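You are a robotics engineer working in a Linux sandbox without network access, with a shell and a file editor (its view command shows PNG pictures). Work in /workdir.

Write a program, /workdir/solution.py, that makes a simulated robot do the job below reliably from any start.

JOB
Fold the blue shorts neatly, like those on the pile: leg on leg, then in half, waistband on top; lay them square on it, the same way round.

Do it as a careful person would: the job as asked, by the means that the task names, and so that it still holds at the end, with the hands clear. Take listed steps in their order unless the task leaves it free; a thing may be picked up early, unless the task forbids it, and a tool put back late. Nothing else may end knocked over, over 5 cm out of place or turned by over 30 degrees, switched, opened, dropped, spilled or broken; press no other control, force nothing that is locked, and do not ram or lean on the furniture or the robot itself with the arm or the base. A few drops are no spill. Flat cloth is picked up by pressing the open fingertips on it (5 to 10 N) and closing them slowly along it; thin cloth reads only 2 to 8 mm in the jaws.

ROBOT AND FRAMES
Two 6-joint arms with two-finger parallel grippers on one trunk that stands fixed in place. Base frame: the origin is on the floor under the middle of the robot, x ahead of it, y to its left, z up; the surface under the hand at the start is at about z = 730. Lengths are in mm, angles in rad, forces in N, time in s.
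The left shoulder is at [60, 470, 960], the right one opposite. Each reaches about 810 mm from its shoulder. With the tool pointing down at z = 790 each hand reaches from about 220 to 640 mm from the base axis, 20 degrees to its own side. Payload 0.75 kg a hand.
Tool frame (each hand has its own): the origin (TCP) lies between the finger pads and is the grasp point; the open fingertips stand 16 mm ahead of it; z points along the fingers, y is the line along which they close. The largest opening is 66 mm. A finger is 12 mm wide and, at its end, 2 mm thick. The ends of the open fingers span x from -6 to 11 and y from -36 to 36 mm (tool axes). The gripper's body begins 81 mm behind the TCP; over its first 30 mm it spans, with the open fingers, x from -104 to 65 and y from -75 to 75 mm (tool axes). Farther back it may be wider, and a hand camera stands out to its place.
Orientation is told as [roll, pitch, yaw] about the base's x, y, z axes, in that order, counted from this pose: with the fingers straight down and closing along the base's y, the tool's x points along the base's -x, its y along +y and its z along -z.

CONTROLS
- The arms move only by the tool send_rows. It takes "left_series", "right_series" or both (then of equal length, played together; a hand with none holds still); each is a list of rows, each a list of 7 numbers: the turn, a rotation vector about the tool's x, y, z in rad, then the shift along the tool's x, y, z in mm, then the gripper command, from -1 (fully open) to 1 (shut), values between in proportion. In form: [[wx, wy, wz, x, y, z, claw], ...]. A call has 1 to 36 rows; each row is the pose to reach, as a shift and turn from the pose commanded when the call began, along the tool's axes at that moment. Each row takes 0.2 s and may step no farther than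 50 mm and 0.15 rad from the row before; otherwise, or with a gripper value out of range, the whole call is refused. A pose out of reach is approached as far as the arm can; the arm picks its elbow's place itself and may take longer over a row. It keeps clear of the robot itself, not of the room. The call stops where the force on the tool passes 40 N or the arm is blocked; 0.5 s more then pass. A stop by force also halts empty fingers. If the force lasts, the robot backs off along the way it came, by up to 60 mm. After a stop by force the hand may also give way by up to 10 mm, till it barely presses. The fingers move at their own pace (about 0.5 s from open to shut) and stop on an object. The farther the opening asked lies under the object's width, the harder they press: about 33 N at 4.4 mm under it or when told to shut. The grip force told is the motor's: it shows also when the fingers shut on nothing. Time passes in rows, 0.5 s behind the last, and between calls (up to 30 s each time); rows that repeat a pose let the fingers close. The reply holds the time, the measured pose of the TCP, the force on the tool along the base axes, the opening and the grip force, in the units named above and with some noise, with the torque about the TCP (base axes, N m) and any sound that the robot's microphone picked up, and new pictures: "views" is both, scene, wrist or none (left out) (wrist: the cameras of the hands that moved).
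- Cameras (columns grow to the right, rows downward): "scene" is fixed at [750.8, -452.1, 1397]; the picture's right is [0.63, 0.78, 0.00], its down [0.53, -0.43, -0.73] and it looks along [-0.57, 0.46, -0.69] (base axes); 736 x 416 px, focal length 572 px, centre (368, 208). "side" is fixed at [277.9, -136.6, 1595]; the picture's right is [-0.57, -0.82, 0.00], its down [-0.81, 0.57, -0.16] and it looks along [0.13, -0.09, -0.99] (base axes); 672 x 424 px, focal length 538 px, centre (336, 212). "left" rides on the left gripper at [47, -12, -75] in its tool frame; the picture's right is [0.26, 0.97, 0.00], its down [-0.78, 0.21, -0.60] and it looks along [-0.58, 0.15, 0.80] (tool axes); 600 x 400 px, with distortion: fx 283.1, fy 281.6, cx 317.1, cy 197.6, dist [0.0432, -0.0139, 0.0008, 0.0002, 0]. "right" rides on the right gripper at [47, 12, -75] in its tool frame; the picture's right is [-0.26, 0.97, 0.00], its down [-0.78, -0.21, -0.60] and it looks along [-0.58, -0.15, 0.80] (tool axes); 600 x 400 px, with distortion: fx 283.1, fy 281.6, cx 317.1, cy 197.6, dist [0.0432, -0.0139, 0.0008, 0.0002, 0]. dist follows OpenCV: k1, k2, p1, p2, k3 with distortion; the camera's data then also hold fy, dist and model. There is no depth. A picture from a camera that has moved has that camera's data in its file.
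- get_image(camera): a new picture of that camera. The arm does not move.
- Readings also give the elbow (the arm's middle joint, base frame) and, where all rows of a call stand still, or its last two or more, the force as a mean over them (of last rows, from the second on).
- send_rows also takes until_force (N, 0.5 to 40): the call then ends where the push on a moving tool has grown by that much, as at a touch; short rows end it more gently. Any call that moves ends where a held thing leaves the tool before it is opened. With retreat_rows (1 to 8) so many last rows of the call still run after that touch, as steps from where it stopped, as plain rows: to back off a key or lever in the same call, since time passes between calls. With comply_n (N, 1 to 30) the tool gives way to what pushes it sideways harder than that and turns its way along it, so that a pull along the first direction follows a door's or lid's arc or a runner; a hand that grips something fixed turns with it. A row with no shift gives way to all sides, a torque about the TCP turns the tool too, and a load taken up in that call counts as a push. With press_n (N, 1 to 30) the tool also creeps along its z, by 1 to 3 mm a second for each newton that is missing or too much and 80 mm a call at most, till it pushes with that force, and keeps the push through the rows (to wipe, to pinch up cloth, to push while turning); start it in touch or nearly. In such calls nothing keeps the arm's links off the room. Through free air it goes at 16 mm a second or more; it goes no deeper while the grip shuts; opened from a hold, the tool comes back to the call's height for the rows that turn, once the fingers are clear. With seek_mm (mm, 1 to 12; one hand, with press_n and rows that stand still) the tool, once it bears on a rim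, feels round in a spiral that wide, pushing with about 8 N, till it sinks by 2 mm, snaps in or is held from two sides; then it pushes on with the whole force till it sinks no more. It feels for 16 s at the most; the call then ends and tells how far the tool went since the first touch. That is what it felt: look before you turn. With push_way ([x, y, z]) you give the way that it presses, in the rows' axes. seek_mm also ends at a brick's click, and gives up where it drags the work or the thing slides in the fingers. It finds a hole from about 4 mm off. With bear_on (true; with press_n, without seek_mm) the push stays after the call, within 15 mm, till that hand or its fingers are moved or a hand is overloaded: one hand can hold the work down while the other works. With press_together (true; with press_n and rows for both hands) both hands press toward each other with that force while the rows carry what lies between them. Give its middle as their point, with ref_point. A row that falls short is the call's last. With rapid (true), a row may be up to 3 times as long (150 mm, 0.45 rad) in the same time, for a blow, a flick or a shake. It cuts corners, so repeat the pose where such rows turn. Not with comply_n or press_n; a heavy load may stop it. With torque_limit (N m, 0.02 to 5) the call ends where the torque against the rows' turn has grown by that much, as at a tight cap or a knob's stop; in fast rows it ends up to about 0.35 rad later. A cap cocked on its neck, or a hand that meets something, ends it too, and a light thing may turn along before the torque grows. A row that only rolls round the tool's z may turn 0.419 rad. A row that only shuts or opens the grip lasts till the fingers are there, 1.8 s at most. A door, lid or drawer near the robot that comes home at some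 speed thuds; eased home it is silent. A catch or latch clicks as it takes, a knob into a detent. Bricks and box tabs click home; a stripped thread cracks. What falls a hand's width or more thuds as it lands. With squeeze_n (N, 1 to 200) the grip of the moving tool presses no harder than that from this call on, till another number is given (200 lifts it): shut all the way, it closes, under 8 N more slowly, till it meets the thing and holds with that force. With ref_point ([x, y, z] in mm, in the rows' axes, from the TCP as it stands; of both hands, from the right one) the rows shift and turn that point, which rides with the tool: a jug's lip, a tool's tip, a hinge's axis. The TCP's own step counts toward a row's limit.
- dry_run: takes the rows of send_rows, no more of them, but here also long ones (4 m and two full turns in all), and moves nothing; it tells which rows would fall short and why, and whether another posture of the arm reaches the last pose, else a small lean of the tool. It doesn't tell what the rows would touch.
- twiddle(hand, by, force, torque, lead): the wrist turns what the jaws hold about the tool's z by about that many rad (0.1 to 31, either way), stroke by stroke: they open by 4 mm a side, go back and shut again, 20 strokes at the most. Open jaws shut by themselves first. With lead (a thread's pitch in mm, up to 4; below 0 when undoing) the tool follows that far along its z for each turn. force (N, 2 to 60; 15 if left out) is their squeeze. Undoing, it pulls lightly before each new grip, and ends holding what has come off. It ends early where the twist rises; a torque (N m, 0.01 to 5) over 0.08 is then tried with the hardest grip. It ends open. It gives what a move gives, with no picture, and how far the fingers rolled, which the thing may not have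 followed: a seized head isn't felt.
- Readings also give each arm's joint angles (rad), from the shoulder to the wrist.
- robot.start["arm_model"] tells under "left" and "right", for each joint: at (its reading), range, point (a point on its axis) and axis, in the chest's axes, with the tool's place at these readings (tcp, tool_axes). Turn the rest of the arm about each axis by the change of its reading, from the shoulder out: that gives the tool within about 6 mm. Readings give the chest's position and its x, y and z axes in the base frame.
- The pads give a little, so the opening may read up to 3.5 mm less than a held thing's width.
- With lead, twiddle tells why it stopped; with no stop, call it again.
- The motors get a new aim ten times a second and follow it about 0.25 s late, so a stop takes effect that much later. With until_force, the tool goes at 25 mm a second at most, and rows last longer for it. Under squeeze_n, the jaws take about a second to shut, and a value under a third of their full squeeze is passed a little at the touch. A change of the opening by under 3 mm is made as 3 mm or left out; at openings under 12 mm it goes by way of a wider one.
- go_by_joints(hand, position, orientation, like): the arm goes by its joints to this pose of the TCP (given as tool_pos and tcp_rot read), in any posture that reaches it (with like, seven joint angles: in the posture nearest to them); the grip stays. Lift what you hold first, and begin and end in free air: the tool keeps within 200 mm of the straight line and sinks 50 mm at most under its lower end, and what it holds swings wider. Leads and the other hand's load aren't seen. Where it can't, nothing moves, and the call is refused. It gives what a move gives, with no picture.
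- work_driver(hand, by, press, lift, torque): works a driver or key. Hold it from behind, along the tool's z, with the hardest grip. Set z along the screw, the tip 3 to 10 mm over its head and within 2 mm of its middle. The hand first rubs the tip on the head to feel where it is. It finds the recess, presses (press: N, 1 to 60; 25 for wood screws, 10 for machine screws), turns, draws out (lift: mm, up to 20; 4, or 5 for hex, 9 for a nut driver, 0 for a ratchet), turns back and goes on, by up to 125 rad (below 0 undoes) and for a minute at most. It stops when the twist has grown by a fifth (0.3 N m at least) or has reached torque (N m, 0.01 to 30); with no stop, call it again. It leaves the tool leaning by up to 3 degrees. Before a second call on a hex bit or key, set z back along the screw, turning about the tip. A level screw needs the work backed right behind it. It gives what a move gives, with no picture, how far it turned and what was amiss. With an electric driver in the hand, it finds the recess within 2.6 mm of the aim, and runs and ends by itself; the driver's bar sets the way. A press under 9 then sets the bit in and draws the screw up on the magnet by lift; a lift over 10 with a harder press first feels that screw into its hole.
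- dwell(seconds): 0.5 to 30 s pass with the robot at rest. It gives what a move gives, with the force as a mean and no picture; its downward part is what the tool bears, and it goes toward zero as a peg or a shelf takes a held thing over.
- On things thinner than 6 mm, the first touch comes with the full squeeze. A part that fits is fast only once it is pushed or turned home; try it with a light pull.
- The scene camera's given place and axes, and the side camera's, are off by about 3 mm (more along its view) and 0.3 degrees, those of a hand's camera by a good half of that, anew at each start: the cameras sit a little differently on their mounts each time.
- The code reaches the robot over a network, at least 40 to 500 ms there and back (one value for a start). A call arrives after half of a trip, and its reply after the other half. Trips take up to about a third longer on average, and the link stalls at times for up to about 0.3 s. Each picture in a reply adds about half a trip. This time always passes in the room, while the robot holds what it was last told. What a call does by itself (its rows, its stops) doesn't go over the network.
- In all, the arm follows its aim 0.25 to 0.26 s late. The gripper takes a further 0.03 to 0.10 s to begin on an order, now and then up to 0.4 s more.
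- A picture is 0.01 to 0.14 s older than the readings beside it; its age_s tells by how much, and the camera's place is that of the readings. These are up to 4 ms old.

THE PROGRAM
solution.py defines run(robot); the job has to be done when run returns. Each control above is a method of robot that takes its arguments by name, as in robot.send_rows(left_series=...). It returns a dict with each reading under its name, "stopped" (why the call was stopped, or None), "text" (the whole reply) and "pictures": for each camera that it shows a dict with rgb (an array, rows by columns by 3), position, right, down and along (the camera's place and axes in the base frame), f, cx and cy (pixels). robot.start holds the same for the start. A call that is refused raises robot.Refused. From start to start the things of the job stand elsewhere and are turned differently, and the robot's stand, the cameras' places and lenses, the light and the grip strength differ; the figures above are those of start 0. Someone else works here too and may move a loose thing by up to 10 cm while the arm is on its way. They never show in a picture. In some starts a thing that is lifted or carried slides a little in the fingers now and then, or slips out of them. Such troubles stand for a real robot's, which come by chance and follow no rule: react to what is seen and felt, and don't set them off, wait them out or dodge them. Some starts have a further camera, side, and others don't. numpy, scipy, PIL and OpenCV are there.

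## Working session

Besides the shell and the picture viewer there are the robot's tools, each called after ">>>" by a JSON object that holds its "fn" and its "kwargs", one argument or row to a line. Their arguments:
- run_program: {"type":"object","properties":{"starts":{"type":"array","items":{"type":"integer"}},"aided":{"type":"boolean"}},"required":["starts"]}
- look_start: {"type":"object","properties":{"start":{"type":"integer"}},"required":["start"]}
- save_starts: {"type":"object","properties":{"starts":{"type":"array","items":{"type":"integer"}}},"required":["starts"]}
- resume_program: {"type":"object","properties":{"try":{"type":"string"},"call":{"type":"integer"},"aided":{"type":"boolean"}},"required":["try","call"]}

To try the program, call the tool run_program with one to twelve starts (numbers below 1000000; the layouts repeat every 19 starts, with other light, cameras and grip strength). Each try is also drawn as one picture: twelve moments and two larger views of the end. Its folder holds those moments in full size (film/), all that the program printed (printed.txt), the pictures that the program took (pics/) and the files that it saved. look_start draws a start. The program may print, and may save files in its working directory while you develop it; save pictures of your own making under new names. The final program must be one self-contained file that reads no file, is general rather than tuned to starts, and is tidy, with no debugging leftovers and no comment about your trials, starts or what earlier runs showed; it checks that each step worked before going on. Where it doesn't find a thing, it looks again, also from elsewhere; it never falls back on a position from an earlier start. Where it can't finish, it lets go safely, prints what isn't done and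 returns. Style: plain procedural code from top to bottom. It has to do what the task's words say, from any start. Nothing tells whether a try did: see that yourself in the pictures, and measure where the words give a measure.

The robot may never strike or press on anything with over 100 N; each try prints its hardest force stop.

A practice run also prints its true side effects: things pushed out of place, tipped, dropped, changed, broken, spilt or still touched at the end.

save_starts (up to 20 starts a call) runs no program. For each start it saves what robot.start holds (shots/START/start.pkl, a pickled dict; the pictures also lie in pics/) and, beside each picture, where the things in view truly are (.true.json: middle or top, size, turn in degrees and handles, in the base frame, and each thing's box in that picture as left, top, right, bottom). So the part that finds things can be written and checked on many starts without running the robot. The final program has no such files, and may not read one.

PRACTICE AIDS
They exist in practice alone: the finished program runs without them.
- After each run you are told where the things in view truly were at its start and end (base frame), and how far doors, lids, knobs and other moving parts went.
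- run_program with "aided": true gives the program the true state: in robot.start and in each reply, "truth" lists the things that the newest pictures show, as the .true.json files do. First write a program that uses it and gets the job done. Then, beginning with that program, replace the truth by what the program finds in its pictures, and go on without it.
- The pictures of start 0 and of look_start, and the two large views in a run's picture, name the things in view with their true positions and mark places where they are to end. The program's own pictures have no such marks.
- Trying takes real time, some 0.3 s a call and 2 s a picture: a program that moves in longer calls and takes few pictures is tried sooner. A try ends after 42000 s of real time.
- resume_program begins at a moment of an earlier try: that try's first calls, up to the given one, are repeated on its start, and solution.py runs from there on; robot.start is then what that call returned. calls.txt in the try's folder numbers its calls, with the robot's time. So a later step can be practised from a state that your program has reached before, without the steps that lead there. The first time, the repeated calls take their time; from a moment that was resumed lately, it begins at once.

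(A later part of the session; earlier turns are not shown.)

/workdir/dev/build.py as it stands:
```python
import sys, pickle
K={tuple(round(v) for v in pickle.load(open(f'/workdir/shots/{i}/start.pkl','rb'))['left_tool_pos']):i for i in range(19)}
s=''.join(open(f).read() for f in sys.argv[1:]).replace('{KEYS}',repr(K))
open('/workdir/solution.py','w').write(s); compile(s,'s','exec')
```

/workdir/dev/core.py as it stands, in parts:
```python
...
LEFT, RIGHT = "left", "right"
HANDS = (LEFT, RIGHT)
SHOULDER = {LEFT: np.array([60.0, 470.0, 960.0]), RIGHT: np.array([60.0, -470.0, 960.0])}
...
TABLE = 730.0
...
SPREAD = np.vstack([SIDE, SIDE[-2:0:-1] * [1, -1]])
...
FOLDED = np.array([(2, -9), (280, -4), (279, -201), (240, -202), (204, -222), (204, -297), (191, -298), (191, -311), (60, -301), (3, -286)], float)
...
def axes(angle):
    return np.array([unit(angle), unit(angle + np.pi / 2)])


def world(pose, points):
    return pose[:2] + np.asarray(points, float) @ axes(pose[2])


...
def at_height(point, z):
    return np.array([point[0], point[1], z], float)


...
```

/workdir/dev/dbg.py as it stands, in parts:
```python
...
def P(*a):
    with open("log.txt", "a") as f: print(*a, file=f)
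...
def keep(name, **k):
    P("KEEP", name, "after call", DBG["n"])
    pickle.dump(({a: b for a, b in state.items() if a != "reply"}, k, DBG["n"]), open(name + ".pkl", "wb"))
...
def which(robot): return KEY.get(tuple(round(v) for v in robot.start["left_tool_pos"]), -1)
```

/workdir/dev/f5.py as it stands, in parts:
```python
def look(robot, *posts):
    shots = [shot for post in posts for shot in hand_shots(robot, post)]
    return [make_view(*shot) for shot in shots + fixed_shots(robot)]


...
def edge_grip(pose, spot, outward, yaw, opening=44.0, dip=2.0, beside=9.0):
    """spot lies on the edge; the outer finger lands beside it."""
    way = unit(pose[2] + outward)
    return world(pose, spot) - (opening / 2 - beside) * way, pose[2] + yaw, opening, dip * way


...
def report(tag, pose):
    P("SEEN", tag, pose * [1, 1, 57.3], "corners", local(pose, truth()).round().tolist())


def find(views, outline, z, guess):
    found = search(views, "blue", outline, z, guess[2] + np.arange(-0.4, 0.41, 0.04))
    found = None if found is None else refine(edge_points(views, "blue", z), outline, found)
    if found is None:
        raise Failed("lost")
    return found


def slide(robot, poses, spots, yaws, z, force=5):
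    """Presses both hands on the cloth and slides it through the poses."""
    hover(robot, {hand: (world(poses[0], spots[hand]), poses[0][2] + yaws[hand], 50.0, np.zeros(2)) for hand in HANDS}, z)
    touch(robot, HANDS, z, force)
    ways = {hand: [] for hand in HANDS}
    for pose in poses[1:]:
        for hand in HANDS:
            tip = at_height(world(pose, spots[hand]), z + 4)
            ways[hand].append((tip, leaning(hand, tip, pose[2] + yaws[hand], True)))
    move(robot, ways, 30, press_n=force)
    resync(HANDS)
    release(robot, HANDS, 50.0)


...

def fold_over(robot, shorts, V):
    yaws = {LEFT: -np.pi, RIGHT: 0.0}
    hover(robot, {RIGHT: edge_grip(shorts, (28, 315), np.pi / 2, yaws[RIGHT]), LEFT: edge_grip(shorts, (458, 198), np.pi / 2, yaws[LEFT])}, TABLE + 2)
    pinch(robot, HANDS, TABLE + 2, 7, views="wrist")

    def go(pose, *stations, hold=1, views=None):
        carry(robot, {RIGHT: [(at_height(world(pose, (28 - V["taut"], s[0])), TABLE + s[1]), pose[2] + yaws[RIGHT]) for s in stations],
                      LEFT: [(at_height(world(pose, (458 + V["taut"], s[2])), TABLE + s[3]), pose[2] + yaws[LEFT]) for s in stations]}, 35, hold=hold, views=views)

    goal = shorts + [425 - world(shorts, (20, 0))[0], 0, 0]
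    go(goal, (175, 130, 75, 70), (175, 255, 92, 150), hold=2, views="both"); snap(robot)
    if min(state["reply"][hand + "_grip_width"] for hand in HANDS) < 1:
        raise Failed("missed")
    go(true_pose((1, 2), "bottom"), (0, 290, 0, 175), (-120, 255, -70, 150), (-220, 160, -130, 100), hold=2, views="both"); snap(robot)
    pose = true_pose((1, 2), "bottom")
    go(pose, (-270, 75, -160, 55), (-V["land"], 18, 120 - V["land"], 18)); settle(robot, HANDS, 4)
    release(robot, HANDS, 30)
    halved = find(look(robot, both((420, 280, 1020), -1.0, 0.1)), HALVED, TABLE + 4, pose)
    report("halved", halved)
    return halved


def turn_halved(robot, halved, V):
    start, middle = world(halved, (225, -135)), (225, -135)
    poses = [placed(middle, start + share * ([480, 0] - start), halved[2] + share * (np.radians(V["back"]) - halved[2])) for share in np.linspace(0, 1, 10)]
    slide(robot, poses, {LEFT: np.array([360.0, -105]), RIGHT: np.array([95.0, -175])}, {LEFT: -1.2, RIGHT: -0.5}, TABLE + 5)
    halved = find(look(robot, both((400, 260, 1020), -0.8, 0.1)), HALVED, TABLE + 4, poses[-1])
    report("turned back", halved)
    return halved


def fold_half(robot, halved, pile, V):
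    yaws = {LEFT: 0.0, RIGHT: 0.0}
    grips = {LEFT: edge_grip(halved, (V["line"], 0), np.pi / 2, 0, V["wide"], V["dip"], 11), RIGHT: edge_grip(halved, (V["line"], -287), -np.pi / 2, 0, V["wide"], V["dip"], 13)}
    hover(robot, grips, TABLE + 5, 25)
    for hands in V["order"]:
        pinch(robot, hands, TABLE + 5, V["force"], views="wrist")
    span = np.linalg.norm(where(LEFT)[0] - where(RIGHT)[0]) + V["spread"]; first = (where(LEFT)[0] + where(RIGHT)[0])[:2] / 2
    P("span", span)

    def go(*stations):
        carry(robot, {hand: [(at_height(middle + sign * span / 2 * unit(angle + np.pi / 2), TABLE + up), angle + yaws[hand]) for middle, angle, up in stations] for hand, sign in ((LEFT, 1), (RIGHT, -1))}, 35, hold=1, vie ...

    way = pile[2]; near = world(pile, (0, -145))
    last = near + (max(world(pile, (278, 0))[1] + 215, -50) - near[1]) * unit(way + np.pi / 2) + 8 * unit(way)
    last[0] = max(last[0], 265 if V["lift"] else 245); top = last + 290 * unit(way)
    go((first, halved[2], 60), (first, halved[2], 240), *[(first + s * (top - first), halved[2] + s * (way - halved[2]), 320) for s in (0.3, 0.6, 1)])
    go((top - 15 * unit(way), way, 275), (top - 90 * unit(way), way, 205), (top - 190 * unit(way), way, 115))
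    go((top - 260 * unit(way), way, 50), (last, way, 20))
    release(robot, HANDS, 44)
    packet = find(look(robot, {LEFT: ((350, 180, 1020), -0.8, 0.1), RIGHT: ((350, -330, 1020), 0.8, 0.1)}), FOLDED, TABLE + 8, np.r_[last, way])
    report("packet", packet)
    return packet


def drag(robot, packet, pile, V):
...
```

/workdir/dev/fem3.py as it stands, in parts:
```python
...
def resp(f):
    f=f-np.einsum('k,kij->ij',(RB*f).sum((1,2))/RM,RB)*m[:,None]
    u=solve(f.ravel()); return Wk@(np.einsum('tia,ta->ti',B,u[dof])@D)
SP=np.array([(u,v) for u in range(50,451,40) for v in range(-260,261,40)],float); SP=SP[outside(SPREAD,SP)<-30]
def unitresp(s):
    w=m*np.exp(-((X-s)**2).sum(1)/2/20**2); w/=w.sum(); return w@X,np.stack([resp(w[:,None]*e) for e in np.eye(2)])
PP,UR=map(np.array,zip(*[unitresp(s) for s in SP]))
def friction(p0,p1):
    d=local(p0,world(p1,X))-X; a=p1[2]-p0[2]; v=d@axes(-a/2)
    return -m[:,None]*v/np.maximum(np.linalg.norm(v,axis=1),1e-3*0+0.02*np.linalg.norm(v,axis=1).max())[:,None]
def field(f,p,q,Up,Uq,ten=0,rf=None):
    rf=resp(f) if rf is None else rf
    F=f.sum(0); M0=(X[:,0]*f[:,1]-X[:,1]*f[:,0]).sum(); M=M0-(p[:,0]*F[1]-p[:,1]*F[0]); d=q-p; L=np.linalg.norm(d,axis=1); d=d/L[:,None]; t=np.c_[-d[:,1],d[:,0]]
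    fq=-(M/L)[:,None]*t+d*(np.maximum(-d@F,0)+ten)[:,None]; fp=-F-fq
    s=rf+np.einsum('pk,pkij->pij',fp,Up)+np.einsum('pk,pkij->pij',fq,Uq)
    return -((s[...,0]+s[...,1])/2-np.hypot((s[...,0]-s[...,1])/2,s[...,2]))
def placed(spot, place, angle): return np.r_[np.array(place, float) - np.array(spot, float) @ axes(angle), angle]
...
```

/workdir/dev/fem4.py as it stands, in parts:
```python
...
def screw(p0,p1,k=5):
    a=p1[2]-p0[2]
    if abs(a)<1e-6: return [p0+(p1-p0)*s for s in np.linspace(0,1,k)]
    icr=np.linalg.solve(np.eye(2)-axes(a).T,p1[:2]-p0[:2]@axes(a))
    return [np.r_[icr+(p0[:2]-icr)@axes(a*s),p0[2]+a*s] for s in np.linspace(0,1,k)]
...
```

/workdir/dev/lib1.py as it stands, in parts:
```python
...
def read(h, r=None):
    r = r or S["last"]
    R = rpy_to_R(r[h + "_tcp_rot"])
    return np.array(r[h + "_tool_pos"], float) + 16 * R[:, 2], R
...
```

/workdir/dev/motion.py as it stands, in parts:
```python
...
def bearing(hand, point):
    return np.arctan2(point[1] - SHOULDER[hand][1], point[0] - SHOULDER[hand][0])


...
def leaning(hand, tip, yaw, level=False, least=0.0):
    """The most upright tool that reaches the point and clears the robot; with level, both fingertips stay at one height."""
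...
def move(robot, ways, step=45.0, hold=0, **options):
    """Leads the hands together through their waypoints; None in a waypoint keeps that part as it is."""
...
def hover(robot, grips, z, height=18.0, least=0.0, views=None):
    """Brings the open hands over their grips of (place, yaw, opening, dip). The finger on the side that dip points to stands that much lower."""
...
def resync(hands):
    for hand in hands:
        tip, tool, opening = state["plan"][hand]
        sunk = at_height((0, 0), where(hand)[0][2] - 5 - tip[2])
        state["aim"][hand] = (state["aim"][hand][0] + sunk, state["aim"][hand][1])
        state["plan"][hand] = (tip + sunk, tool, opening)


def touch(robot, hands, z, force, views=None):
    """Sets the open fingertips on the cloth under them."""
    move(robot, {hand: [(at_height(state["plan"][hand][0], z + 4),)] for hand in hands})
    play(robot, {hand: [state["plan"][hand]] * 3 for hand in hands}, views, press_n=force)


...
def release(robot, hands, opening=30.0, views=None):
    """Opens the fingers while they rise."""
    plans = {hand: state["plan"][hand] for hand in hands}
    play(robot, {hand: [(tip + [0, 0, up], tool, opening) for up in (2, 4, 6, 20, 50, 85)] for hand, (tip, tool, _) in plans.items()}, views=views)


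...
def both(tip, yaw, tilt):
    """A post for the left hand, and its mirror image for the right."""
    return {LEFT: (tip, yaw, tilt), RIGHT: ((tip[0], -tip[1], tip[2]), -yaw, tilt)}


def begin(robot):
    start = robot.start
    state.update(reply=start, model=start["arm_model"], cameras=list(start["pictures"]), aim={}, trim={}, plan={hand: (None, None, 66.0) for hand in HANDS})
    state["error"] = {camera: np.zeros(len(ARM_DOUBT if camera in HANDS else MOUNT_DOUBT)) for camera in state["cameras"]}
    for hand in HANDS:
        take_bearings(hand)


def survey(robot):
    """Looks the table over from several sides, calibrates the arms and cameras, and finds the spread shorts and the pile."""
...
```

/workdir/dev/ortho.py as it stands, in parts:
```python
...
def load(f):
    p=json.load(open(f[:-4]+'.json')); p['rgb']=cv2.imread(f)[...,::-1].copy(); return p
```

```bash
cd /workdir && cat dev/fem.py dev/fem3.py dev/fem4.py dev/fem5.py; nproc; free -g; which gcc g++ cc clang; python -c "import numba" ; python -c "import mujoco"; pip list 2>/dev/null | head -50
```

```text
import numpy as np, sys, scipy.sparse as sp, scipy.sparse.linalg as sl, cv2
exec(open('/workdir/dev/core.py').read())
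from scipy.spatial import Delaunay, cKDTree
def mesh(outline,h=14):
    pts=[]
    for a,b in zip(outline,np.roll(outline,-1,0)):
        k=max(1,int(round(np.linalg.norm(b-a)/h))); pts+=[a+(b-a)*i/k for i in range(k)]
    g=np.array([(u+(j%2)*h/2,j*h*.866) for u in np.arange(0,490,h) for j in range(-30,31)])
    g=g[outside(outline,g)<-h*.5]; X=np.vstack([pts,g]); T=Delaunay(X).simplices
    T=T[outside(outline,X[T].mean(1))<-0.5]; return X,T
X,T=mesh(SPREAD); n=len(X)
e1=X[T[:,1]]-X[T[:,0]]; e2=X[T[:,2]]-X[T[:,0]]; A2=e1[:,0]*e2[:,1]-e1[:,1]*e2[:,0]; A=abs(A2)/2
B=np.zeros((len(T),3,6))
for i in range(3):
    j,k=(i+1)%3,(i+2)%3; b=(X[T[:,j],1]-X[T[:,k],1])/A2; c=(X[T[:,k],0]-X[T[:,j],0])/A2
    B[:,0,2*i]=b;B[:,1,2*i+1]=c;B[:,2,2*i]=c;B[:,2,2*i+1]=b
D=np.array([[1,.3,0],[.3,1,0],[0,0,.35]]); Ke=np.einsum('t,tia,ij,tjb->tab',A,B,D,B)
dof=np.stack([2*T,2*T+1],-1).reshape(-1,6); K=sp.coo_matrix((Ke.ravel(),(np.repeat(dof,6,1).ravel(),np.tile(dof,6).ravel()))).tocsc()
solve=sl.factorized(K+1e-9*sp.eye(2*n).tocsc()); m=np.bincount(T.ravel(),np.repeat(A/3,3)); C=X[T].mean(1)
tr=cKDTree(C); W=tr.sparse_distance_matrix(tr,60,output_type='coo_matrix'); W.data=np.exp(-W.data**2/2/25**2); W=(W@sp.diags(A)).tocsr(); W=sp.diags(1/np.array(W.sum(1))[:,0])@W
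def stress(icr,sign,p,q,ten=0):
    r=X-icr; v=sign*np.c_[-r[:,1],r[:,0]]; f=-m[:,None]*v/np.maximum(np.linalg.norm(v,axis=1),5)[:,None]
    ws=[m*np.exp(-((X-s)**2).sum(1)/2/18**2) for s in (p,q)]; ws=[w/w.sum() for w in ws]; p,q=[w@X for w in ws]
    F=f.sum(0); M=((X-p)[:,0]*f[:,1]-(X-p)[:,1]*f[:,0]).sum(); d=q-p; L=np.linalg.norm(d); d=d/L; t=np.array([-d[1],d[0]])
    fq=-M/L*t+d*(max(-F@d,0)+ten); fp=-F-fq
    u=solve((f+ws[0][:,None]*fp+ws[1][:,None]*fq).ravel()); s=W@(np.einsum('tia,ta->ti',B,u[dof])@D)
    return -((s[:,0]+s[:,1])/2-np.hypot((s[:,0]-s[:,1])/2,s[:,2])),s
if __name__=='__main__':
    print(n,m.sum(),m@X/m.sum())
    for icr in [(220,0),(150,-100),(300,-60),(150,100)]:
        icr=np.array(icr,float); res=[]
        S=[np.array((u,v),float) for u in (30,100,170,240,310,380,450) for v in (-270,-200,-130,-60,0,60,130,200,270)]; S=[s for s in S if outside(SPREAD,s[None])[0]<-8]
        for i,p in enumerate(S):
            for q in S[:i]:
                if np.linalg.norm(p-q)<230: continue
                res.append(min((stress(icr,-1,p,q,t)[0].max(),t,tuple(p),tuple(q)) for t in (0,40000)))
        res.sort(); print('icr',icr)
        for r in res[:14]: print('  ',round(r[0]),r[1],np.array(r[2:]).astype(int).tolist())
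        print('   ref',[round(stress(icr,-1,np.array(p,float),np.array(q,float))[0].max()) for p,q in (((28,298),(380,-130)),((28,298),(370,-225)),((90,170),(330,-150)),((200,150),(200,-150)),((240,270),(240,-270)))])
    print('straight push', stress(np.array([240,1e6]),-1,np.array([250,260.]),np.array([250,-260.]))[0].max())
exec(open('/workdir/dev/fem.py').read().split("if __name__")[0])
np.set_printoptions(suppress=True,precision=0,linewidth=200)
c0=m@X/m.sum(); RB=np.stack([np.tile([1,0],(n,1)),np.tile([0,1],(n,1)),np.c_[-(X-c0)[:,1],(X-c0)[:,0]]]).astype(float); RM=(RB**2*m[:,None]).sum((1,2))
keep=np.unique(cKDTree(C).query(X[::2])[1])[::2]; Wk=W[keep]; Ck=C[keep]
def resp(f):
    f=f-np.einsum('k,kij->ij',(RB*f).sum((1,2))/RM,RB)*m[:,None]
    u=solve(f.ravel()); return Wk@(np.einsum('tia,ta->ti',B,u[dof])@D)
SP=np.array([(u,v) for u in range(50,451,40) for v in range(-260,261,40)],float); SP=SP[outside(SPREAD,SP)<-30]
def unitresp(s):
    w=m*np.exp(-((X-s)**2).sum(1)/2/20**2); w/=w.sum(); return w@X,np.stack([resp(w[:,None]*e) for e in np.eye(2)])
PP,UR=map(np.array,zip(*[unitresp(s) for s in SP]))
def friction(p0,p1):
    d=local(p0,world(p1,X))-X; a=p1[2]-p0[2]; v=d@axes(-a/2)
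    return -m[:,None]*v/np.maximum(np.linalg.norm(v,axis=1),1e-3*0+0.02*np.linalg.norm(v,axis=1).max())[:,None]
def field(f,p,q,Up,Uq,ten=0,rf=None):
    rf=resp(f) if rf is None else rf
    F=f.sum(0); M0=(X[:,0]*f[:,1]-X[:,1]*f[:,0]).sum(); M=M0-(p[:,0]*F[1]-p[:,1]*F[0]); d=q-p; L=np.linalg.norm(d,axis=1); d=d/L[:,None]; t=np.c_[-d[:,1],d[:,0]]
    fq=-(M/L)[:,None]*t+d*(np.maximum(-d@F,0)+ten)[:,None]; fp=-F-fq
    s=rf+np.einsum('pk,pkij->pij',fp,Up)+np.einsum('pk,pkij->pij',fq,Uq)
    return -((s[...,0]+s[...,1])/2-np.hypot((s[...,0]-s[...,1])/2,s[...,2]))
def placed(spot, place, angle): return np.r_[np.array(place, float) - np.array(spot, float) @ axes(angle), angle]
def case(name,poses,a,b):
    (p,Up),(q,Uq)=unitresp(np.array(a,float)),unitresp(np.array(b,float)); print(name)
    for ten in (0,60000):
        out=[]
        for p0,p1 in zip(poses,poses[1:]):
            c=field(friction(p0,p1),p[None],q[None],Up[None],Uq[None],ten)[0]
            out.append('%d/%d'%(c[Ck[:,1]>0].max(),c[Ck[:,1]<0].max()))
        print('  ten',ten,'left/right',*out)
if __name__=='__main__':
  for x0,y0 in ((430,-110),(430,40),(420,82)):
    S=np.linspace(0,1,7)
    case(f'013 {x0},{y0}',[placed((240,0),(x0+(402-x0)*s+160*s*(1-s),y0+(45-y0)*s),-1.62*s) for s in S],(170,190),(250,-160))
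    case(f'014 {x0},{y0}',[placed((240,0),(np.interp(s,[0,.6,1],[190,190,225])+240*np.sin(1.57*(1-s))+318*np.sin(1.57*s),y0+(-45-y0)*s),1.57*s) for s in S],(170,200),(140,-135))
exec(open('/workdir/dev/fem3.py').read().split("if __name__=='__main__':\n  for x0")[0])
import itertools
def screw(p0,p1,k=5):
    a=p1[2]-p0[2]
    if abs(a)<1e-6: return [p0+(p1-p0)*s for s in np.linspace(0,1,k)]
    icr=np.linalg.solve(np.eye(2)-axes(a).T,p1[:2]-p0[:2]@axes(a))
    return [np.r_[icr+(p0[:2]-icr)@axes(a*s),p0[2]+a*s] for s in np.linspace(0,1,k)]
def best(p0,p1,edge,pile_edge,left_edge,top=1):
    ps=screw(p0,p1); co=np.array([world(p,SPREAD) for p in ps[1:]])
    if co[...,0].min()<edge-25 or co[...,1].min()<pile_edge+10 or co[...,1].max()>left_edge+20 or co[...,0].max()>edge+745: return [(9999,)]
    Wd=np.array([world(p,PP) for p in ps]); ok={}
    for h,sy in ((0,470),(1,-470)):
        ok[h]=np.nonzero(((np.hypot(Wd[...,0]-60,Wd[...,1]-sy)<=700)&(Wd[...,0]>=255)).all(0))[0]
    I,J=[a.ravel() for a in np.meshgrid(ok[0],ok[1])]; g=(np.linalg.norm(PP[I]-PP[J],axis=1)>250)&((Wd[:,I,1]-Wd[:,J,1]).min(0)>-60); I,J=I[g],J[g]
    if not len(I): return [(9999,)]
    f=friction(p0,p1); rf=resp(f); c=np.maximum(*[field(f,PP[I],PP[J],UR[I],UR[J],t,rf).max(1) for t in (0,50000)])
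    return [(round(c[k]),SP[I[k]].astype(int).tolist(),SP[J[k]].astype(int).tolist()) for k in np.argsort(c)[:top]]
if __name__=='__main__':
  sign=int(sys.argv[1])
  for hem,yc,pe in ((190,-110,-480),(190,40,-322),(240,-60,-425)):
    edge=hem-30; p0=np.array([hem,yc,0.]); res=[]; ends=[placed((240,0),(545,y),sign*np.pi/2) for y in ((-40,0) if sign>0 else (20,60))]
    print('layout',hem,yc,'single',[best(p0,e,edge,pe,yc+440) for e in ends])
    for x,y,a in itertools.product((520,560,600),(-120,-70,-20,30,80),(0,15,30,45,60)):
        p1=placed((240,0),(x,y),np.radians(sign*a)); b1=best(p0,p1,edge,pe,yc+440)[0]
        if b1[0]>650: continue
        for e in ends:
            b2=best(p1,e,edge,pe,yc+440)[0]; res.append((max(b1[0],b2[0]),(x,y,a),world(e,(240,0)).round().tolist(),b1,b2))
    for r in sorted(res)[:8]: print('  ',r,flush=True)
exec(open('/workdir/dev/fem4.py').read().split("if __name__=='__main__':\n  sign")[0])
sign=1; LIM=430
for hem,yc,pe in eval(sys.argv[1]):
    edge=hem-30-10; p0=np.array([hem,yc,0.]); print('layout',hem,yc,pe)
    nodes=[(x,y,a) for x in (520,550,580,610) for y in (-80,-40,0,40,80,120) for a in (0,20,35,50,65,78)]+[(545,y,90) for y in (-45,-10,25)]
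    pose={k:placed((240,0),k[:2],np.radians(sign*k[2])) for k in nodes}; pose['s']=p0; memo={}
    def cost(a,b):
        if (a,b) not in memo: memo[a,b]=best(pose[a],pose[b],edge,pe,yc+440)[0]
        return memo[a,b]
    layer={'s':(0,[])}
    for depth in range(4):
        new={}
        for a,(c,path) in sorted(layer.items(),key=lambda t:t[1][0]):
            for b in nodes:
                if a!='s' and (b[2]<=a[2] or b[2]-a[2]>56): continue
                if depth==3 and b[2]!=90: continue
                if b in new and new[b][0]<=c: continue
                e=cost(a,b); v=max(c,e[0])
                if v<LIM and (b not in new or v<new[b][0]): new[b]=(v,path+[(b,e)])
        layer=new
        for b in layer:
            if b[2]==90: print(' strokes',depth+1,layer[b],flush=True)
2
               total        used        free      shared  buff/cache   available
Mem:               3           0           3           0           0           3
Swap:              0           0           0which: no gcc in (/usr/local/sbin:/usr/local/bin:/usr/sbin:/usr/bin:/sbin:/bin)
which: no g++ in (/usr/local/sbin:/usr/local/bin:/usr/sbin:/usr/bin:/sbin:/bin)
which: no cc in (/usr/local/sbin:/usr/local/bin:/usr/sbin:/usr/bin:/sbin:/bin)
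which: no clang in (/usr/local/sbin:/usr/local/bin:/usr/sbin:/usr/bin:/sbin:/bin)
Traceback (most recent call last):
  File "<string>", line 1, in <module>
    import numba
ModuleNotFoundError: No module named 'numba'
```

View /workdir/start0/pics/000_side.png

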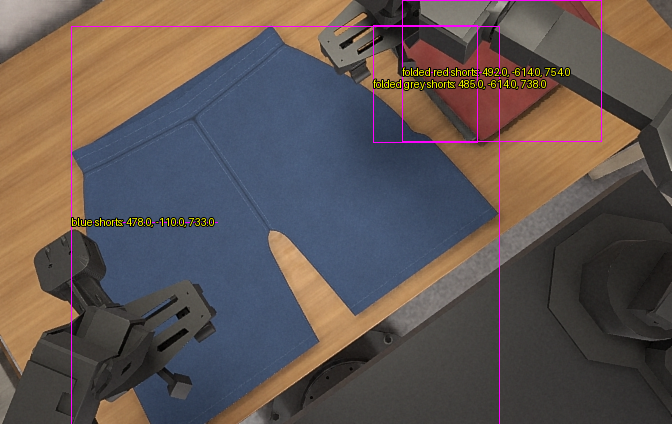

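View /workdir/start0/pics/000_scene.png

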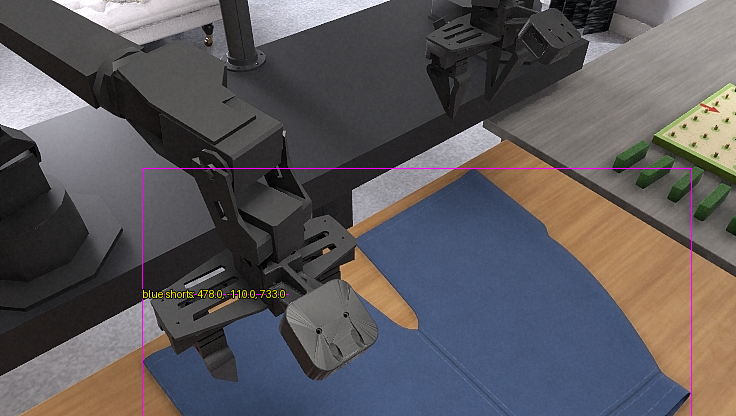

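```bash
cd /workdir && cat > dev/lay.py <<'E'
import json,glob,numpy as np
exec(open('/workdir/dev/core.py').read())
np.set_printoptions(suppress=True,precision=0,linewidth=200)
for k in range(19):
    th={}
    for s in (k,*[j for j in range(100,119) if j%19==k]):
        for f in glob.glob(f'shots/{s}/pics/*.true.json'):
            for t in json.load(open(f))['things']: th.setdefault(t['name'],t)
    c=np.array(th['blue shorts']['own_corners'])[:,:2]; h=(c[0]+c[1])/2; w=(c[2]+c[3])/2
    print(k,h,round(np.degrees(np.arctan2(*(w-h)[::-1])),1),'size',np.linalg.norm(w-h).round(),np.linalg.norm(c[0]-c[1]).round(),[(n,t.get('middle') or t.get('top'),t.get('size'),t.get('turn')) for n,t in th.items() if n!='blue shorts' and 'grey' not in n])
print(th['blue shorts'])
E
python dev/lay.py
```

```text
0 [ 240. -110.] -0.2 size 480.0 634.0 [('folded red shorts', None, [317.0, 278.0, 16.0], None)]
1 [182.  81.] 0.0 size 479.0 634.0 [('short hedge', None, [81.0, 18.0, 32.0], None), ('folded red shorts', None, [317.0, 278.0, 16.0], None)]
2 [ 190. -110.] -0.2 size 480.0 634.0 [('folded red shorts', None, [317.0, 278.0, 16.0], None)]
3 [190. -60.] -0.2 size 480.0 634.0 [('folded red shorts', None, [317.0, 278.0, 16.0], None)]
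4 [190.  40.] -0.2 size 480.0 634.0 [('folded red shorts', None, [317.0, 278.0, 16.0], None)]
5 [208.  58.] -0.5 size 479.0 634.0 [('folded red shorts', None, [317.0, 278.0, 16.0], None)]
6 [190. -60.] -0.2 size 480.0 634.0 [('folded red shorts', None, [317.0, 278.0, 16.0], None)]
7 [190. -60.] -0.2 size 480.0 634.0 [('folded red shorts', None, [317.0, 278.0, 16.0], None)]
8 [190. -10.] -0.2 size 480.0 634.0 [('folded red shorts', None, [317.0, 278.0, 16.0], None)]
9 [190.  40.] -0.2 size 480.0 634.0 [('short hedge', None, [81.0, 18.0, 32.0], None), ('folded red shorts', None, [317.0, 278.0, 16.0], None)]
10 [190.  40.] -0.2 size 480.0 634.0 [('short hedge', None, [81.0, 18.0, 32.0], None)]
11 [190. -10.] -0.2 size 480.0 634.0 [('short hedge', None, [81.0, 18.0, 32.0], None)]
12 [240. -60.] -0.2 size 480.0 634.0 [('folded red shorts', None, [317.0, 278.0, 16.0], None)]
13 [ 190. -110.] -0.2 size 480.0 634.0 [('short hedge', None, [81.0, 18.0, 32.0], None), ('folded red shorts', None, [317.0, 278.0, 16.0], None)]
14 [260. -48.] -2.8 size 479.0 634.0 [('folded red shorts', None, [317.0, 278.0, 16.0], None)]
15 [ 190. -110.] -0.2 size 480.0 634.0 [('folded red shorts', None, [317.0, 278.0, 16.0], None)]
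16 [ 190. -110.] -0.2 size 480.0 634.0 [('folded red shorts', None, [317.0, 278.0, 16.0], None)]
17 [190.  40.] -0.2 size 480.0 634.0 [('short hedge', None, [81.0, 18.0, 32.0], None)]
18 [214.  16.] -4.3 size 479.0 635.0 [('folded red shorts', None, [317.0, 278.0, 16.0], None)]
{'name': 'blue shorts', 'centre': [451.0, -1.0, 733.0], 'corners': [[192.0, -301.0, 736.0], [678.0, -216.0, 737.0], [705.0, 176.0, 741.0], [236.0, 332.0, 736.0]], 'top_z': 749.0, 'own_corners': [[236.0, 332.0, 736.0], [192.0, -301.0, 736.0], [678.0, -216.0, 737.0], [705.0, 176.0, 741.0]], 'lies_open': 1.0, 'neck': [692.0, -18.0, 732.0], 'box': [61, 38, 512, 374]}
```

```bash
cd /workdir && cat > dev/fem6.py <<'E'
exec(open('/workdir/dev/fem4.py').read().split("if __name__=='__main__':\n  sign")[0])
LAY=[(240,-110,-455),(182,81,-304),(190,-110,-482),(190,-60,-390),(190,40,-303),(208,58,-396),(190,-10,-350),(260,-48,-443)]
def common(pairs,top=1,reach=700):
    ok=[np.ones(len(PP),bool) for _ in (0,1)]; Ws=[]
    for p0,p1,(hem,yc,pe) in pairs:
        edge=160 if hem<230 else 210
        ps=screw(p0,p1); co=np.array([world(p,SPREAD) for p in ps[1:]])
        if co[...,0].min()<edge-25 or co[...,1].min()<pe+10 or co[...,1].max()>yc+465 or co[...,0].max()>edge+745: return [(9999,)]
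        Wd=np.array([world(p,PP) for p in ps]); Ws.append(Wd)
        for h,sy in ((0,470),(1,-470)): ok[h]&=((np.hypot(Wd[...,0]-60,Wd[...,1]-sy)<=reach)&(Wd[...,0]>=255)).all(0)
    Wd=np.vstack(Ws); I,J=[a.ravel() for a in np.meshgrid(np.nonzero(ok[0])[0],np.nonzero(ok[1])[0])]; g=(np.linalg.norm(PP[I]-PP[J],axis=1)>250)&((Wd[:,I,1]-Wd[:,J,1]).min(0)>-60); I,J=I[g],J[g]
    if not len(I): return [(9999,)]
    c=0
    for p0,p1,_ in pairs:
        f=friction(p0,p1); rf=resp(f); c=np.maximum(c,field(f,PP[I],PP[J],UR[I],UR[J],40000,rf).max(1))
    return [(round(c[k]),SP[I[k]].astype(int).tolist(),SP[J[k]].astype(int).tolist()) for k in np.argsort(c)[:top]]
def pose(node,lay):
    if node=='s': return np.array([lay[0],lay[1],0.])
    x,y,g,a=node; return placed((240,0),(x,y+g*lay[1]),np.radians(a))
if __name__=='__main__':
  n1=[(x,y,g,a) for x in (530,555,580,605) for y,g in ((40,.5),(60,.5),(80,.5),(60,.75),(80,.25),(100,.25),(60,.25),(40,.75)) for a in (15,25,35)]
  n2=[(x,y,g,a) for x in (520,550,580,610) for y in (-40,0,40,80) for g in (0,.25,.5) for a in (50,60,70)]
  n3=[(545,y,0,90) for y in (-45,-10,25)]
  cost=lambda a,b:common([(pose(a,l),pose(b,l),l) for l in LAY])[0]
  c1=sorted((cost('s',a),a) for a in n1); print(*c1[:10],sep='\n',flush=True); c1=[c for c in c1 if c[0][0]<400][:14]
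  print('two',*sorted((max(c[0],cost(a,b)[0]),a,c,b,cost(a,b)) for c,a in c1 for b in n3)[:5],sep='\n',flush=True)
  c3=sorted((cost(a,b),a,b) for a in n2 for b in n3); print(*c3[:6],sep='\n',flush=True); seen={}
  for c,a,b in c3:
      if c[0]<380: seen.setdefault(a,(c,b))
  res=[]
  for c,a in c1:
      for b,(e,z) in seen.items():
          d=cost(a,b); res.append((max(c[0],d[0],e[0]),a,c,b,d,z,e))
  print('three',*sorted(res)[:12],sep='\n')
E
timeout 560 python dev/fem6.py
```

```text
((280, [370, 180], [250, -220]), (580, 60, 0.75, 15))
((323, [370, 180], [250, -220]), (555, 60, 0.75, 15))
((334, [330, 180], [290, -220]), (530, 60, 0.75, 15))
((334, [370, 180], [210, -220]), (605, 60, 0.75, 15))
((335, [370, 180], [210, -220]), (605, 80, 0.5, 15))
((342, [370, 180], [250, -220]), (580, 60, 0.5, 15))
((344, [330, 180], [250, -220]), (580, 80, 0.5, 15))
((361, [290, 180], [290, -220]), (530, 80, 0.5, 15))
((365, [330, 140], [210, -220]), (605, 60, 0.5, 15))
((379, [330, 180], [250, -220]), (580, 80, 0.25, 15))
two
(9999, (530, 60, 0.75, 15), (334, [330, 180], [290, -220]), (545, -45, 0, 90), (9999,))
(9999, (530, 60, 0.75, 15), (334, [330, 180], [290, -220]), (545, -10, 0, 90), (9999,))
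(9999, (530, 60, 0.75, 15), (334, [330, 180], [290, -220]), (545, 25, 0, 90), (9999,))
(9999, (530, 80, 0.5, 15), (361, [290, 180], [290, -220]), (545, -45, 0, 90), (9999,))
(9999, (530, 80, 0.5, 15), (361, [290, 180], [290, -220]), (545, -10, 0, 90), (9999,))
((123, [90, 260], [50, -140]), (580, 80, 0, 70), (545, -10, 0, 90))
((131, [410, 20], [50, 260]), (610, 40, 0, 70), (545, 25, 0, 90))
((147, [130, 260], [50, -140]), (580, 80, 0, 70), (545, -45, 0, 90))
((150, [130, 260], [50, -140]), (610, 80, 0, 70), (545, -10, 0, 90))
((151, [130, 260], [50, -140]), (610, 80, 0, 70), (545, -45, 0, 90))
((154, [130, 260], [50, -140]), (610, 80, 0, 60), (545, -45, 0, 90))
three
(9999, (530, 60, 0.75, 15), (334, [330, 180], [290, -220]), (580, 40, 0, 70), (9999,), (545, -10, 0, 90), (216, [170, 260], [50, -140]))
(9999, (530, 60, 0.75, 15), (334, [330, 180], [290, -220]), (580, 40, 0.25, 70), (9999,), (545, -45, 0, 90), (190, [130, 260], [50, -140]))
(9999, (530, 60, 0.75, 15), (334, [330, 180], [290, -220]), (580, 40, 0.5, 70), (9999,), (545, -45, 0, 90), (356, [250, 220], [50, -140]))
(9999, (530, 60, 0.75, 15), (334, [330, 180], [290, -220]), (580, 80, 0, 70), (9999,), (545, -10, 0, 90), (123, [90, 260], [50, -140]))
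(9999, (530, 60, 0.75, 15), (334, [330, 180], [290, -220]), (580, 80, 0.25, 70), (9999,), (545, -10, 0, 90), (163, [130, 260], [50, -140]))
(9999, (530, 60, 0.75, 15), (334, [330, 180], [290, -220]), (580, 80, 0.5, 70), (9999,), (545, -45, 0, 90), (212, [130, 260], [50, -140]))
(9999, (530, 60, 0.75, 15), (334, [330, 180], [290, -220]), (610, 0, 0.5, 70), (9999,), (545, 25, 0, 90), (345, [410, 20], [50, 140]))
(9999, (530, 60, 0.75, 15), (334, [330, 180], [290, -220]), (610, 40, 0, 70), (9999,), (545, 25, 0, 90), (131, [410, 20], [50, 260]))
(9999, (530, 60, 0.75, 15), (334, [330, 180], [290, -220]), (610, 40, 0.25, 70), (9999,), (545, -45, 0, 90), (191, [170, 260], [90, -100]))
(9999, (530, 60, 0.75, 15), (334, [330, 180], [290, -220]), (610, 40, 0.5, 70), (9999,), (545, -45, 0, 90), (327, [250, 220], [50, -140]))
(9999, (530, 60, 0.75, 15), (334, [330, 180], [290, -220]), (610, 80, 0, 60), (9999,), (545, -45, 0, 90), (154, [130, 260], [50, -140]))
(9999, (530, 60, 0.75, 15), (334, [330, 180], [290, -220]), (610, 80, 0, 70), (9999,), (545, -10, 0, 90), (150, [130, 260], [50, -140]))
```

```bash
cd /workdir && cat > dev/fem7.py <<'E'
exec(open('/workdir/dev/fem6.py').read().split("def pose(")[0])
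LAY=[(240,-110,-455),(182,81,-304),(190,-110,-482),(190,40,-303),(208,58,-396),(260,-48,-443)]
def pose(node,lay):
    if node=='s': return np.array([lay[0],lay[1],0.])
    dx,y,a=node; a=np.radians(a); low=(SPREAD-[240,0])@axes(a)[:,1]
    return placed((240,0),(dx+(0 if a>1.5 else .6*(lay[0]-190)),max(y,lay[2]+25-low.min())),a)
nodes=[(x,y,a) for x in (540,565,590) for y in (0,40,80,120) for a in (20,30,40,55,70)]+[(545,y,90) for y in (-45,-10,25)]
memo={}
def cost(a,b):
    if (a,b) not in memo: memo[a,b]=common([(pose(a,l),pose(b,l),l) for l in LAY],reach=705)[0]
    return memo[a,b]
layer={'s':(0,[])}; LIM=520
for depth in range(4):
    new={}
    for a,(c,path) in sorted(layer.items(),key=lambda t:t[1][0]):
        for b in nodes:
            if a!='s' and (b[2]<=a[2] or b[2]-a[2]>61): continue
            if a=='s' and b[2]>40: continue
            if depth==3 and b[2]!=90: continue
            if b in new and new[b][0]<=c: continue
            e=cost(a,b); v=max(c,e[0])
            if v<LIM and (b not in new or v<new[b][0]): new[b]=(v,path+[(b,e)])
    layer=new
    for b in sorted(layer,key=lambda b:layer[b][0]):
        if b[2]>=55 and layer[b][0]<430 or b[2]==90 or depth==0: print(' strokes',depth+1,layer[b],flush=True)
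E
timeout 560 python dev/fem7.py
```

```text
 strokes 1 (362, [((565, 0, 20), (362, [330, 140], [250, -220]))])
 strokes 1 (380, [((565, 40, 20), (380, [330, 140], [250, -220]))])
 strokes 1 (385, [((540, 0, 20), (385, [330, 140], [250, -220]))])
 strokes 1 (396, [((590, 80, 20), (396, [330, 140], [210, -220]))])
 strokes 1 (421, [((590, 0, 20), (421, [330, 140], [210, -220]))])
 strokes 1 (424, [((590, 40, 20), (424, [370, 140], [210, -220]))])
 strokes 1 (432, [((540, 40, 20), (432, [330, 140], [250, -220]))])
 strokes 1 (435, [((565, 80, 20), (435, [370, 180], [210, -220]))])
 strokes 1 (450, [((540, 80, 20), (450, [330, 180], [250, -220]))])
 strokes 3 (396, [((590, 80, 20), (396, [330, 140], [210, -220])), ((565, 40, 40), (337, [170, 260], [170, -220])), ((565, 0, 55), (356, [90, 260], [130, -180]))])
 strokes 4 (396, [((590, 80, 20), (396, [330, 140], [210, -220])), ((565, 40, 40), (337, [170, 260], [170, -220])), ((565, 0, 55), (356, [90, 260], [130, -180])), ((545, -45, 90), (381, [130, 260], [90, -140]))])
 strokes 4 (489, [((590, 80, 20), (396, [330, 140], [210, -220])), ((565, 40, 40), (337, [170, 260], [170, -220])), ((565, 0, 70), (489, [90, 260], [90, -140])), ((545, -10, 90), (455, [290, 220], [90, -140]))])
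```

```bash
cd /workdir && cat > dev/fem8.py <<'E'
exec(open('/workdir/dev/fem6.py').read().split("def pose(")[0])
LAY=[(240,-110,-455),(182,81,-304),(190,-110,-482),(190,-60,-400),(190,40,-303),(208,58,-396),(260,-48,-443)]
def pose(node,lay):
    dx,y,a=node; a=np.radians(a); low=(SPREAD-[240,0])@axes(a)[:,1]
    return placed((240,0),(dx+(0 if a>1.5 else .6*(lay[0]-190)),max(y,lay[2]+25-low.min())),a)
def show(plan):
  print(plan)
  for l in LAY:
    p0=np.array([l[0],l[1],0.]); out=[]
    for node,a,b in plan:
        p1=pose(node,l); ps=screw(p0,p1); (p,Up),(q,Uq)=unitresp(np.array(a,float)),unitresp(np.array(b,float)); f=friction(p0,p1)
        cs=[field(f,p[None],q[None],Up[None],Uq[None],t)[0] for t in (0,40000,80000)]; co=np.array([world(p,SPREAD) for p in ps[1:]]); Wd=np.array([world(p,[a,b]) for p in ps])
        out.append('%s at %s clr %d edge %d reach %d %d minx %d'%([int(c.max()) for c in cs],Ck[cs[1].argmax()],co[...,1].min()-l[2],co[...,0].min()-(160 if l[0]<230 else 210),np.hypot(Wd[:,0,0]-60,Wd[:,0,1]-470).max(),np.hypot(Wd[:,1,0]-60,Wd[:,1,1]+470).max(),Wd[...,0].min())); p0=p1
    print(' ',l,*out,sep=' | ')
show([((590,60,22),(340,150),(210,-220)),((570,30,55),(130,260),(150,-200)),((545,-45,90),(130,260),(90,-140))])
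show([((585,40,28),(370,150),(190,-220)),((580,60,60),(130,260),(130,-200)),((545,-45,90),(130,260),(80,-140))])
show([((595,40,35),(400,140),(180,-220)),((545,-45,90),(130,260),(100,-140))])
E
timeout 560 python dev/fem8.py
```

```text
[((590, 60, 22), (340, 150), (210, -220)), ((570, 30, 55), (130, 260), (150, -200)), ((545, -45, 90), (130, 260), (90, -140))]
  | (240, -110, -455) | [342, 327, 329] at [175.  28.] clr 42 edge 41 reach 674 690 minx 450 | [409, 283, 389] at [ 189. -214.] clr 100 edge -8 reach 463 722 minx 323 | [741, 271, 348] at [144. -25.] clr 113 edge -19 reach 664 682 minx 280
  | (182, 81, -304) | [476, 407, 366] at [ 273. -222.] clr 24 edge 34 reach 592 682 minx 392 | [451, 332, 428] at [ 189. -214.] clr 10 edge 7 reach 386 725 minx 289 | [273, 269, 363] at [  84. -186.] clr 11 edge 0 reach 658 685 minx 263
  | (190, -110, -482) | [292, 299, 330] at [392. 162.] clr 68 edge 46 reach 637 663 minx 400 | [409, 283, 389] at [ 189. -214.] clr 127 edge 11 reach 447 695 minx 293 | [599, 269, 420] at [ 126. -178.] clr 139 edge 8 reach 664 682 minx 270
  | (190, -60, -400) | [247, 277, 308] at [392. 162.] clr 24 edge 44 reach 612 663 minx 400 | [409, 283, 389] at [ 189. -214.] clr 45 edge 11 reach 447 695 minx 293 | [599, 269, 420] at [ 126. -178.] clr 57 edge 8 reach 664 682 minx 270
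  | (190, 40, -303) | [377, 314, 276] at [ 273. -222.] clr 10 edge 42 reach 596 687 minx 400 | [451, 332, 428] at [ 189. -214.] clr 10 edge 11 reach 388 730 minx 293 | [300, 259, 347] at [  84. -186.] clr 11 edge 4 reach 657 685 minx 265
  | (208, 58, -396) | [525, 453, 410] at [ 273. -222.] clr 71 edge 56 reach 622 673 minx 418 | [409, 283, 389] at [ 189. -214.] clr 41 edge 22 reach 452 705 minx 304 | [769, 235, 367] at [163. -26.] clr 53 edge 16 reach 664 682 minx 275
  | (260, -48, -443) | [238, 268, 299] at [392. 162.] clr 77 edge 57 reach 655 701 minx 470 | [409, 283, 389] at [ 189. -214.] clr 88 edge 3 reach 470 733 minx 335 | [689, 264, 346] at [144. -25.] clr 102 edge -12 reach 664 682 minx 283
[((585, 40, 28), (370, 150), (190, -220)), ((580, 60, 60), (130, 260), (130, -200)), ((545, -45, 90), (130, 260), (80, -140))]
  | (240, -110, -455) | [233, 219, 220] at [175.  28.] clr 31 edge 33 reach 698 680 minx 430 | [474, 550, 650] at [ 189. -214.] clr 101 edge 3 reach 462 747 minx 329 | [619, 157, 231] at [ 70. 251.] clr 148 edge -8 reach 664 678 minx 283
  | (182, 81, -304) | [517, 441, 410] at [ 341. -246.] clr 19 edge 25 reach 587 685 minx 372 | [297, 403, 516] at [ 189. -214.] clr 10 edge 16 reach 419 729 minx 295 | [336, 223, 309] at [  84. -186.] clr 16 edge 15 reach 658 681 minx 272
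  | (190, -110, -482) | [173, 190, 212] at [434. 154.] clr 57 edge 38 reach 659 653 minx 380 | [474, 550, 650] at [ 189. -214.] clr 128 edge 23 reach 445 720 minx 299 | [502, 202, 301] at [  84. -186.] clr 174 edge 20 reach 664 678 minx 275
  | (190, -60, -400) | [316, 255, 223] at [ 245. -214.] clr 12 edge 36 reach 628 653 minx 380 | [474, 550, 650] at [ 189. -214.] clr 46 edge 23 reach 445 720 minx 299 | [502, 202, 301] at [  84. -186.] clr 92 edge 20 reach 664 678 minx 275
  | (190, 40, -303) | [397, 328, 296] at [ 245. -214.] clr 4 edge 34 reach 591 690 minx 380 | [297, 403, 516] at [ 189. -214.] clr 10 edge 21 reach 421 734 minx 299 | [366, 211, 293] at [  84. -186.] clr 16 edge 19 reach 657 681 minx 274
  | (208, 58, -396) | [623, 539, 507] at [ 245. -214.] clr 42 edge 46 reach 626 662 minx 398 | [474, 550, 650] at [ 189. -214.] clr 42 edge 34 reach 451 730 minx 310 | [662, 173, 259] at [  84. -186.] clr 88 edge 28 reach 664 678 minx 279
  | (260, -48, -443) | [347, 283, 248] at [ 245. -214.] clr 64 edge 48 reach 678 690 minx 450 | [474, 550, 650] at [ 189. -214.] clr 89 edge 15 reach 469 758 minx 341 | [509, 149, 223] at [ 70. 251.] clr 137 edge -2 reach 664 683 minx 285
[((595, 40, 35), (400, 140), (180, -220)), ((545, -45, 90), (130, 260), (100, -140))]
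  | (240, -110, -455) | [162, 136, 168] at [336.  57.] clr 22 edge 28 reach 728 706 minx 420 | [793, 323, 371] at [163. -26.] clr 91 edge -28 reach 664 686 minx 277
  | (182, 81, -304) | [512, 450, 408] at [ 341. -246.] clr 12 edge 20 reach 598 713 minx 362 | [313, 283, 409] at [ 112. -178.] clr -10 edge -4 reach 658 689 minx 262
  | (190, -110, -482) | [183, 137, 157] at [ 224. -210.] clr 48 edge 33 reach 688 679 minx 370 | [700, 278, 424] at [ 126. -178.] clr 115 edge 6 reach 664 686 minx 270
  | (190, -60, -400) | [337, 274, 233] at [ 341. -246.] clr 1 edge 30 reach 658 679 minx 370 | [700, 278, 424] at [ 126. -178.] clr 33 edge 6 reach 664 686 minx 270
  | (190, 40, -303) | [399, 337, 295] at [ 341. -246.] clr -5 edge 29 reach 610 718 minx 370 | [333, 272, 395] at [ 112. -178.] clr -9 edge -2 reach 657 689 minx 263
  | (208, 58, -396) | [627, 562, 519] at [ 341. -246.] clr 37 edge 40 reach 637 689 minx 388 | [804, 304, 389] at [163. -26.] clr 30 edge 12 reach 664 686 minx 273
  | (260, -48, -443) | [375, 312, 271] at [ 341. -246.] clr 53 edge 40 reach 709 717 minx 440 | [759, 321, 365] at [144. -25.] clr 80 edge -22 reach 664 686 minx 280
```

```bash
cd /workdir && python - <<'E'
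s=open('dev/f5.py').read()
a=s.index('def slide('); b=s.index('def fold_over(')
s=s[:a]+'''def swing(start, end, count):
    """Poses on the way from one pose to another, turning about the one point that stays in place."""
    angle = end[2] - start[2]
    pivot = np.linalg.solve(np.eye(2) - axes(angle).T, end[:2] - start[:2] @ axes(angle))
    return [np.r_[pivot + (start[:2] - pivot) @ axes(angle * share), start[2] + angle * share] for share in np.linspace(0, 1, count)]


def slide(robot, poses, spots, z, force=5, stretch=6.0):
    """Presses both hands on the cloth and slides it through the poses."""
    yaws = {}
    for hand in HANDS:
        farthest = max(poses, key=lambda pose: np.linalg.norm(world(pose, spots[hand]) - SHOULDER[hand][:2]))
        yaws[hand] = bearing(hand, world(farthest, spots[hand])) - farthest[2]
    hover(robot, {hand: (world(poses[0], spots[hand]), poses[0][2] + yaws[hand], 50.0, np.zeros(2)) for hand in HANDS}, z)
    touch(robot, HANDS, z, force)
    ways = {hand: [] for hand in HANDS}
    for index, pose in enumerate(poses[1:]):
        for hand, other in (HANDS, HANDS[::-1]):
            apart = np.subtract(spots[hand], spots[other])
            tip = at_height(world(pose, spots[hand] + apart / np.linalg.norm(apart) * stretch / 2 * min(1, (index + 1) / 3)), z + 4)
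            ways[hand].append((tip, leaning(hand, tip, pose[2] + yaws[hand], True)))
    move(robot, ways, 30, press_n=force)
    resync(HANDS)
    release(robot, HANDS, 50.0)


def turn_spread(robot, shorts, pile, V):
    pile_edge, shift = world(pile, FOLDED)[:, 1].max(), 0.5 * np.clip(shorts[0] - 190, 0, 50)
    for (x, y, angle), left, right in V["strokes"]:
        goal = placed((240, 0), (x + shift * (angle < 90), y), np.radians(angle))
        goal[1] += max(pile_edge + 25 - world(goal, SPREAD)[:, 1].min(), 0)
        poses = swing(shorts, goal, 9)
        for pose in poses[2:]:
            pose[1] += max(pile_edge + 12 - world(pose, SPREAD)[:, 1].min(), 0)
        slide(robot, poses, {LEFT: left, RIGHT: right}, TABLE + 2, stretch=V["stretch"])
        shorts = find(look(robot, both((440, 280, 1020), -1.0, 0.1)), SPREAD, TABLE + 3, goal)
        P("goal", goal * [1, 1, 57.3]); report("turned", shorts)
    return shorts


'''+s[b:]
s=s.replace('''slide(robot, poses, {LEFT: np.array([360.0, -105]), RIGHT: np.array([95.0, -175])}, {LEFT: -1.2, RIGHT: -0.5}, TABLE + 5)''','''slide(robot, poses, {LEFT: V["spots"][0], RIGHT: V["spots"][1]}, TABLE + 5, V["press"], V["stretch"])''')
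s=s.replace('''    yaws = {LEFT: 0.0, RIGHT: 0.0}
    grips = {LEFT: edge_grip(halved, (V["line"], 0), np.pi / 2, 0, V["wide"], V["dip"], 11), RIGHT: edge_grip(halved, (V["line"], -287), -np.pi / 2, 0, V["wide"], V["dip"], 13)}
''','''    yaws = {LEFT: -np.pi / 2 * V["along"][0], RIGHT: np.pi / 2 * V["along"][1]}
    grips = {LEFT: edge_grip(halved, (V["line"], 0), np.pi / 2, 0, V["wide"], V["dip"], 11), RIGHT: edge_grip(halved, (V["line"], -287), -np.pi / 2, 0, V["wide"], V["dip"], 13)}
    for hand, n in ((LEFT, -V["inset"]), (RIGHT, -287 + V["inset"])):
        if yaws[hand]:
            grips[hand] = (world(halved, (V["line"], n)), halved[2] + yaws[hand], V["wide"], np.zeros(2))
''')
open('dev/f6.py','w').write(s)
E
cat > dev/e11.py <<'E'


THREE = [((590, 60, 22), (340, 150), (210, -220)), ((570, 30, 55), (130, 250), (150, -200)), ((548, -30, 90), (130, 250), (90, -140))]
TWO = [((595, 40, 35), (400, 140), (180, -215)), ((548, -30, 90), (130, 250), (100, -140))]
BASE = dict(strokes=THREE, stretch=6, taut=3, land=294, back=30, spots=((360, -105), (95, -175)), press=5, line=205, along=(0, 0), inset=22, wide=56.0, dip=4.0, order=[HANDS], force=8, spread=6, lift=False, spot=116, high=110)
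VARIANTS = {0: dict(strokes=TWO, along=(1, 1)), 4: dict(along=(1, 1), wide=44.0, inset=14, lift=True, press=8), 3: dict(strokes=TWO, wide=66.0, high=80, back=15, spots=((400, -50), (100, -100))),
            15: dict(strokes=TWO, spread=12, high=140, stretch=12), 8: dict(along=(0, 1), taut=8, lift=True, back=45, press=3), 14: dict(along=(1, 1), wide=66.0, force=12, spread=0, taut=0, back=15)}


def run(robot):
    k = which(robot); V = {**BASE, **VARIANTS[k]}; P(VARIANTS[k]); begin(robot)
    try:
        shorts, pile = survey(robot)
        turned = turn_spread(robot, shorts, pile, V); keep("turned", turned=turned, pile=pile)
        halved = fold_over(robot, turned, V); keep("halved", halved=halved, pile=pile)
        halved = turn_halved(robot, halved, V); keep("back", halved=halved, pile=pile)
        packet = fold_half(robot, halved, pile, V); keep("packet", packet=packet, pile=pile)
        drag(robot, packet, pile, V)
    except Failed as why:
        P("FAILED", why)
E
python dev/build.py dev/core.py dev/motion.py dev/dbg.py dev/f6.py dev/e11.py && for k in 0 4 3 15 8 14; do python dev/mock.py $k; done
```

```text
0 ok 105 53 []
4 ok 123 61 []
3 ok 105 53 []
15 ok 105 53 []
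8 ok 124 61 []
14 ok 118 59 []
```

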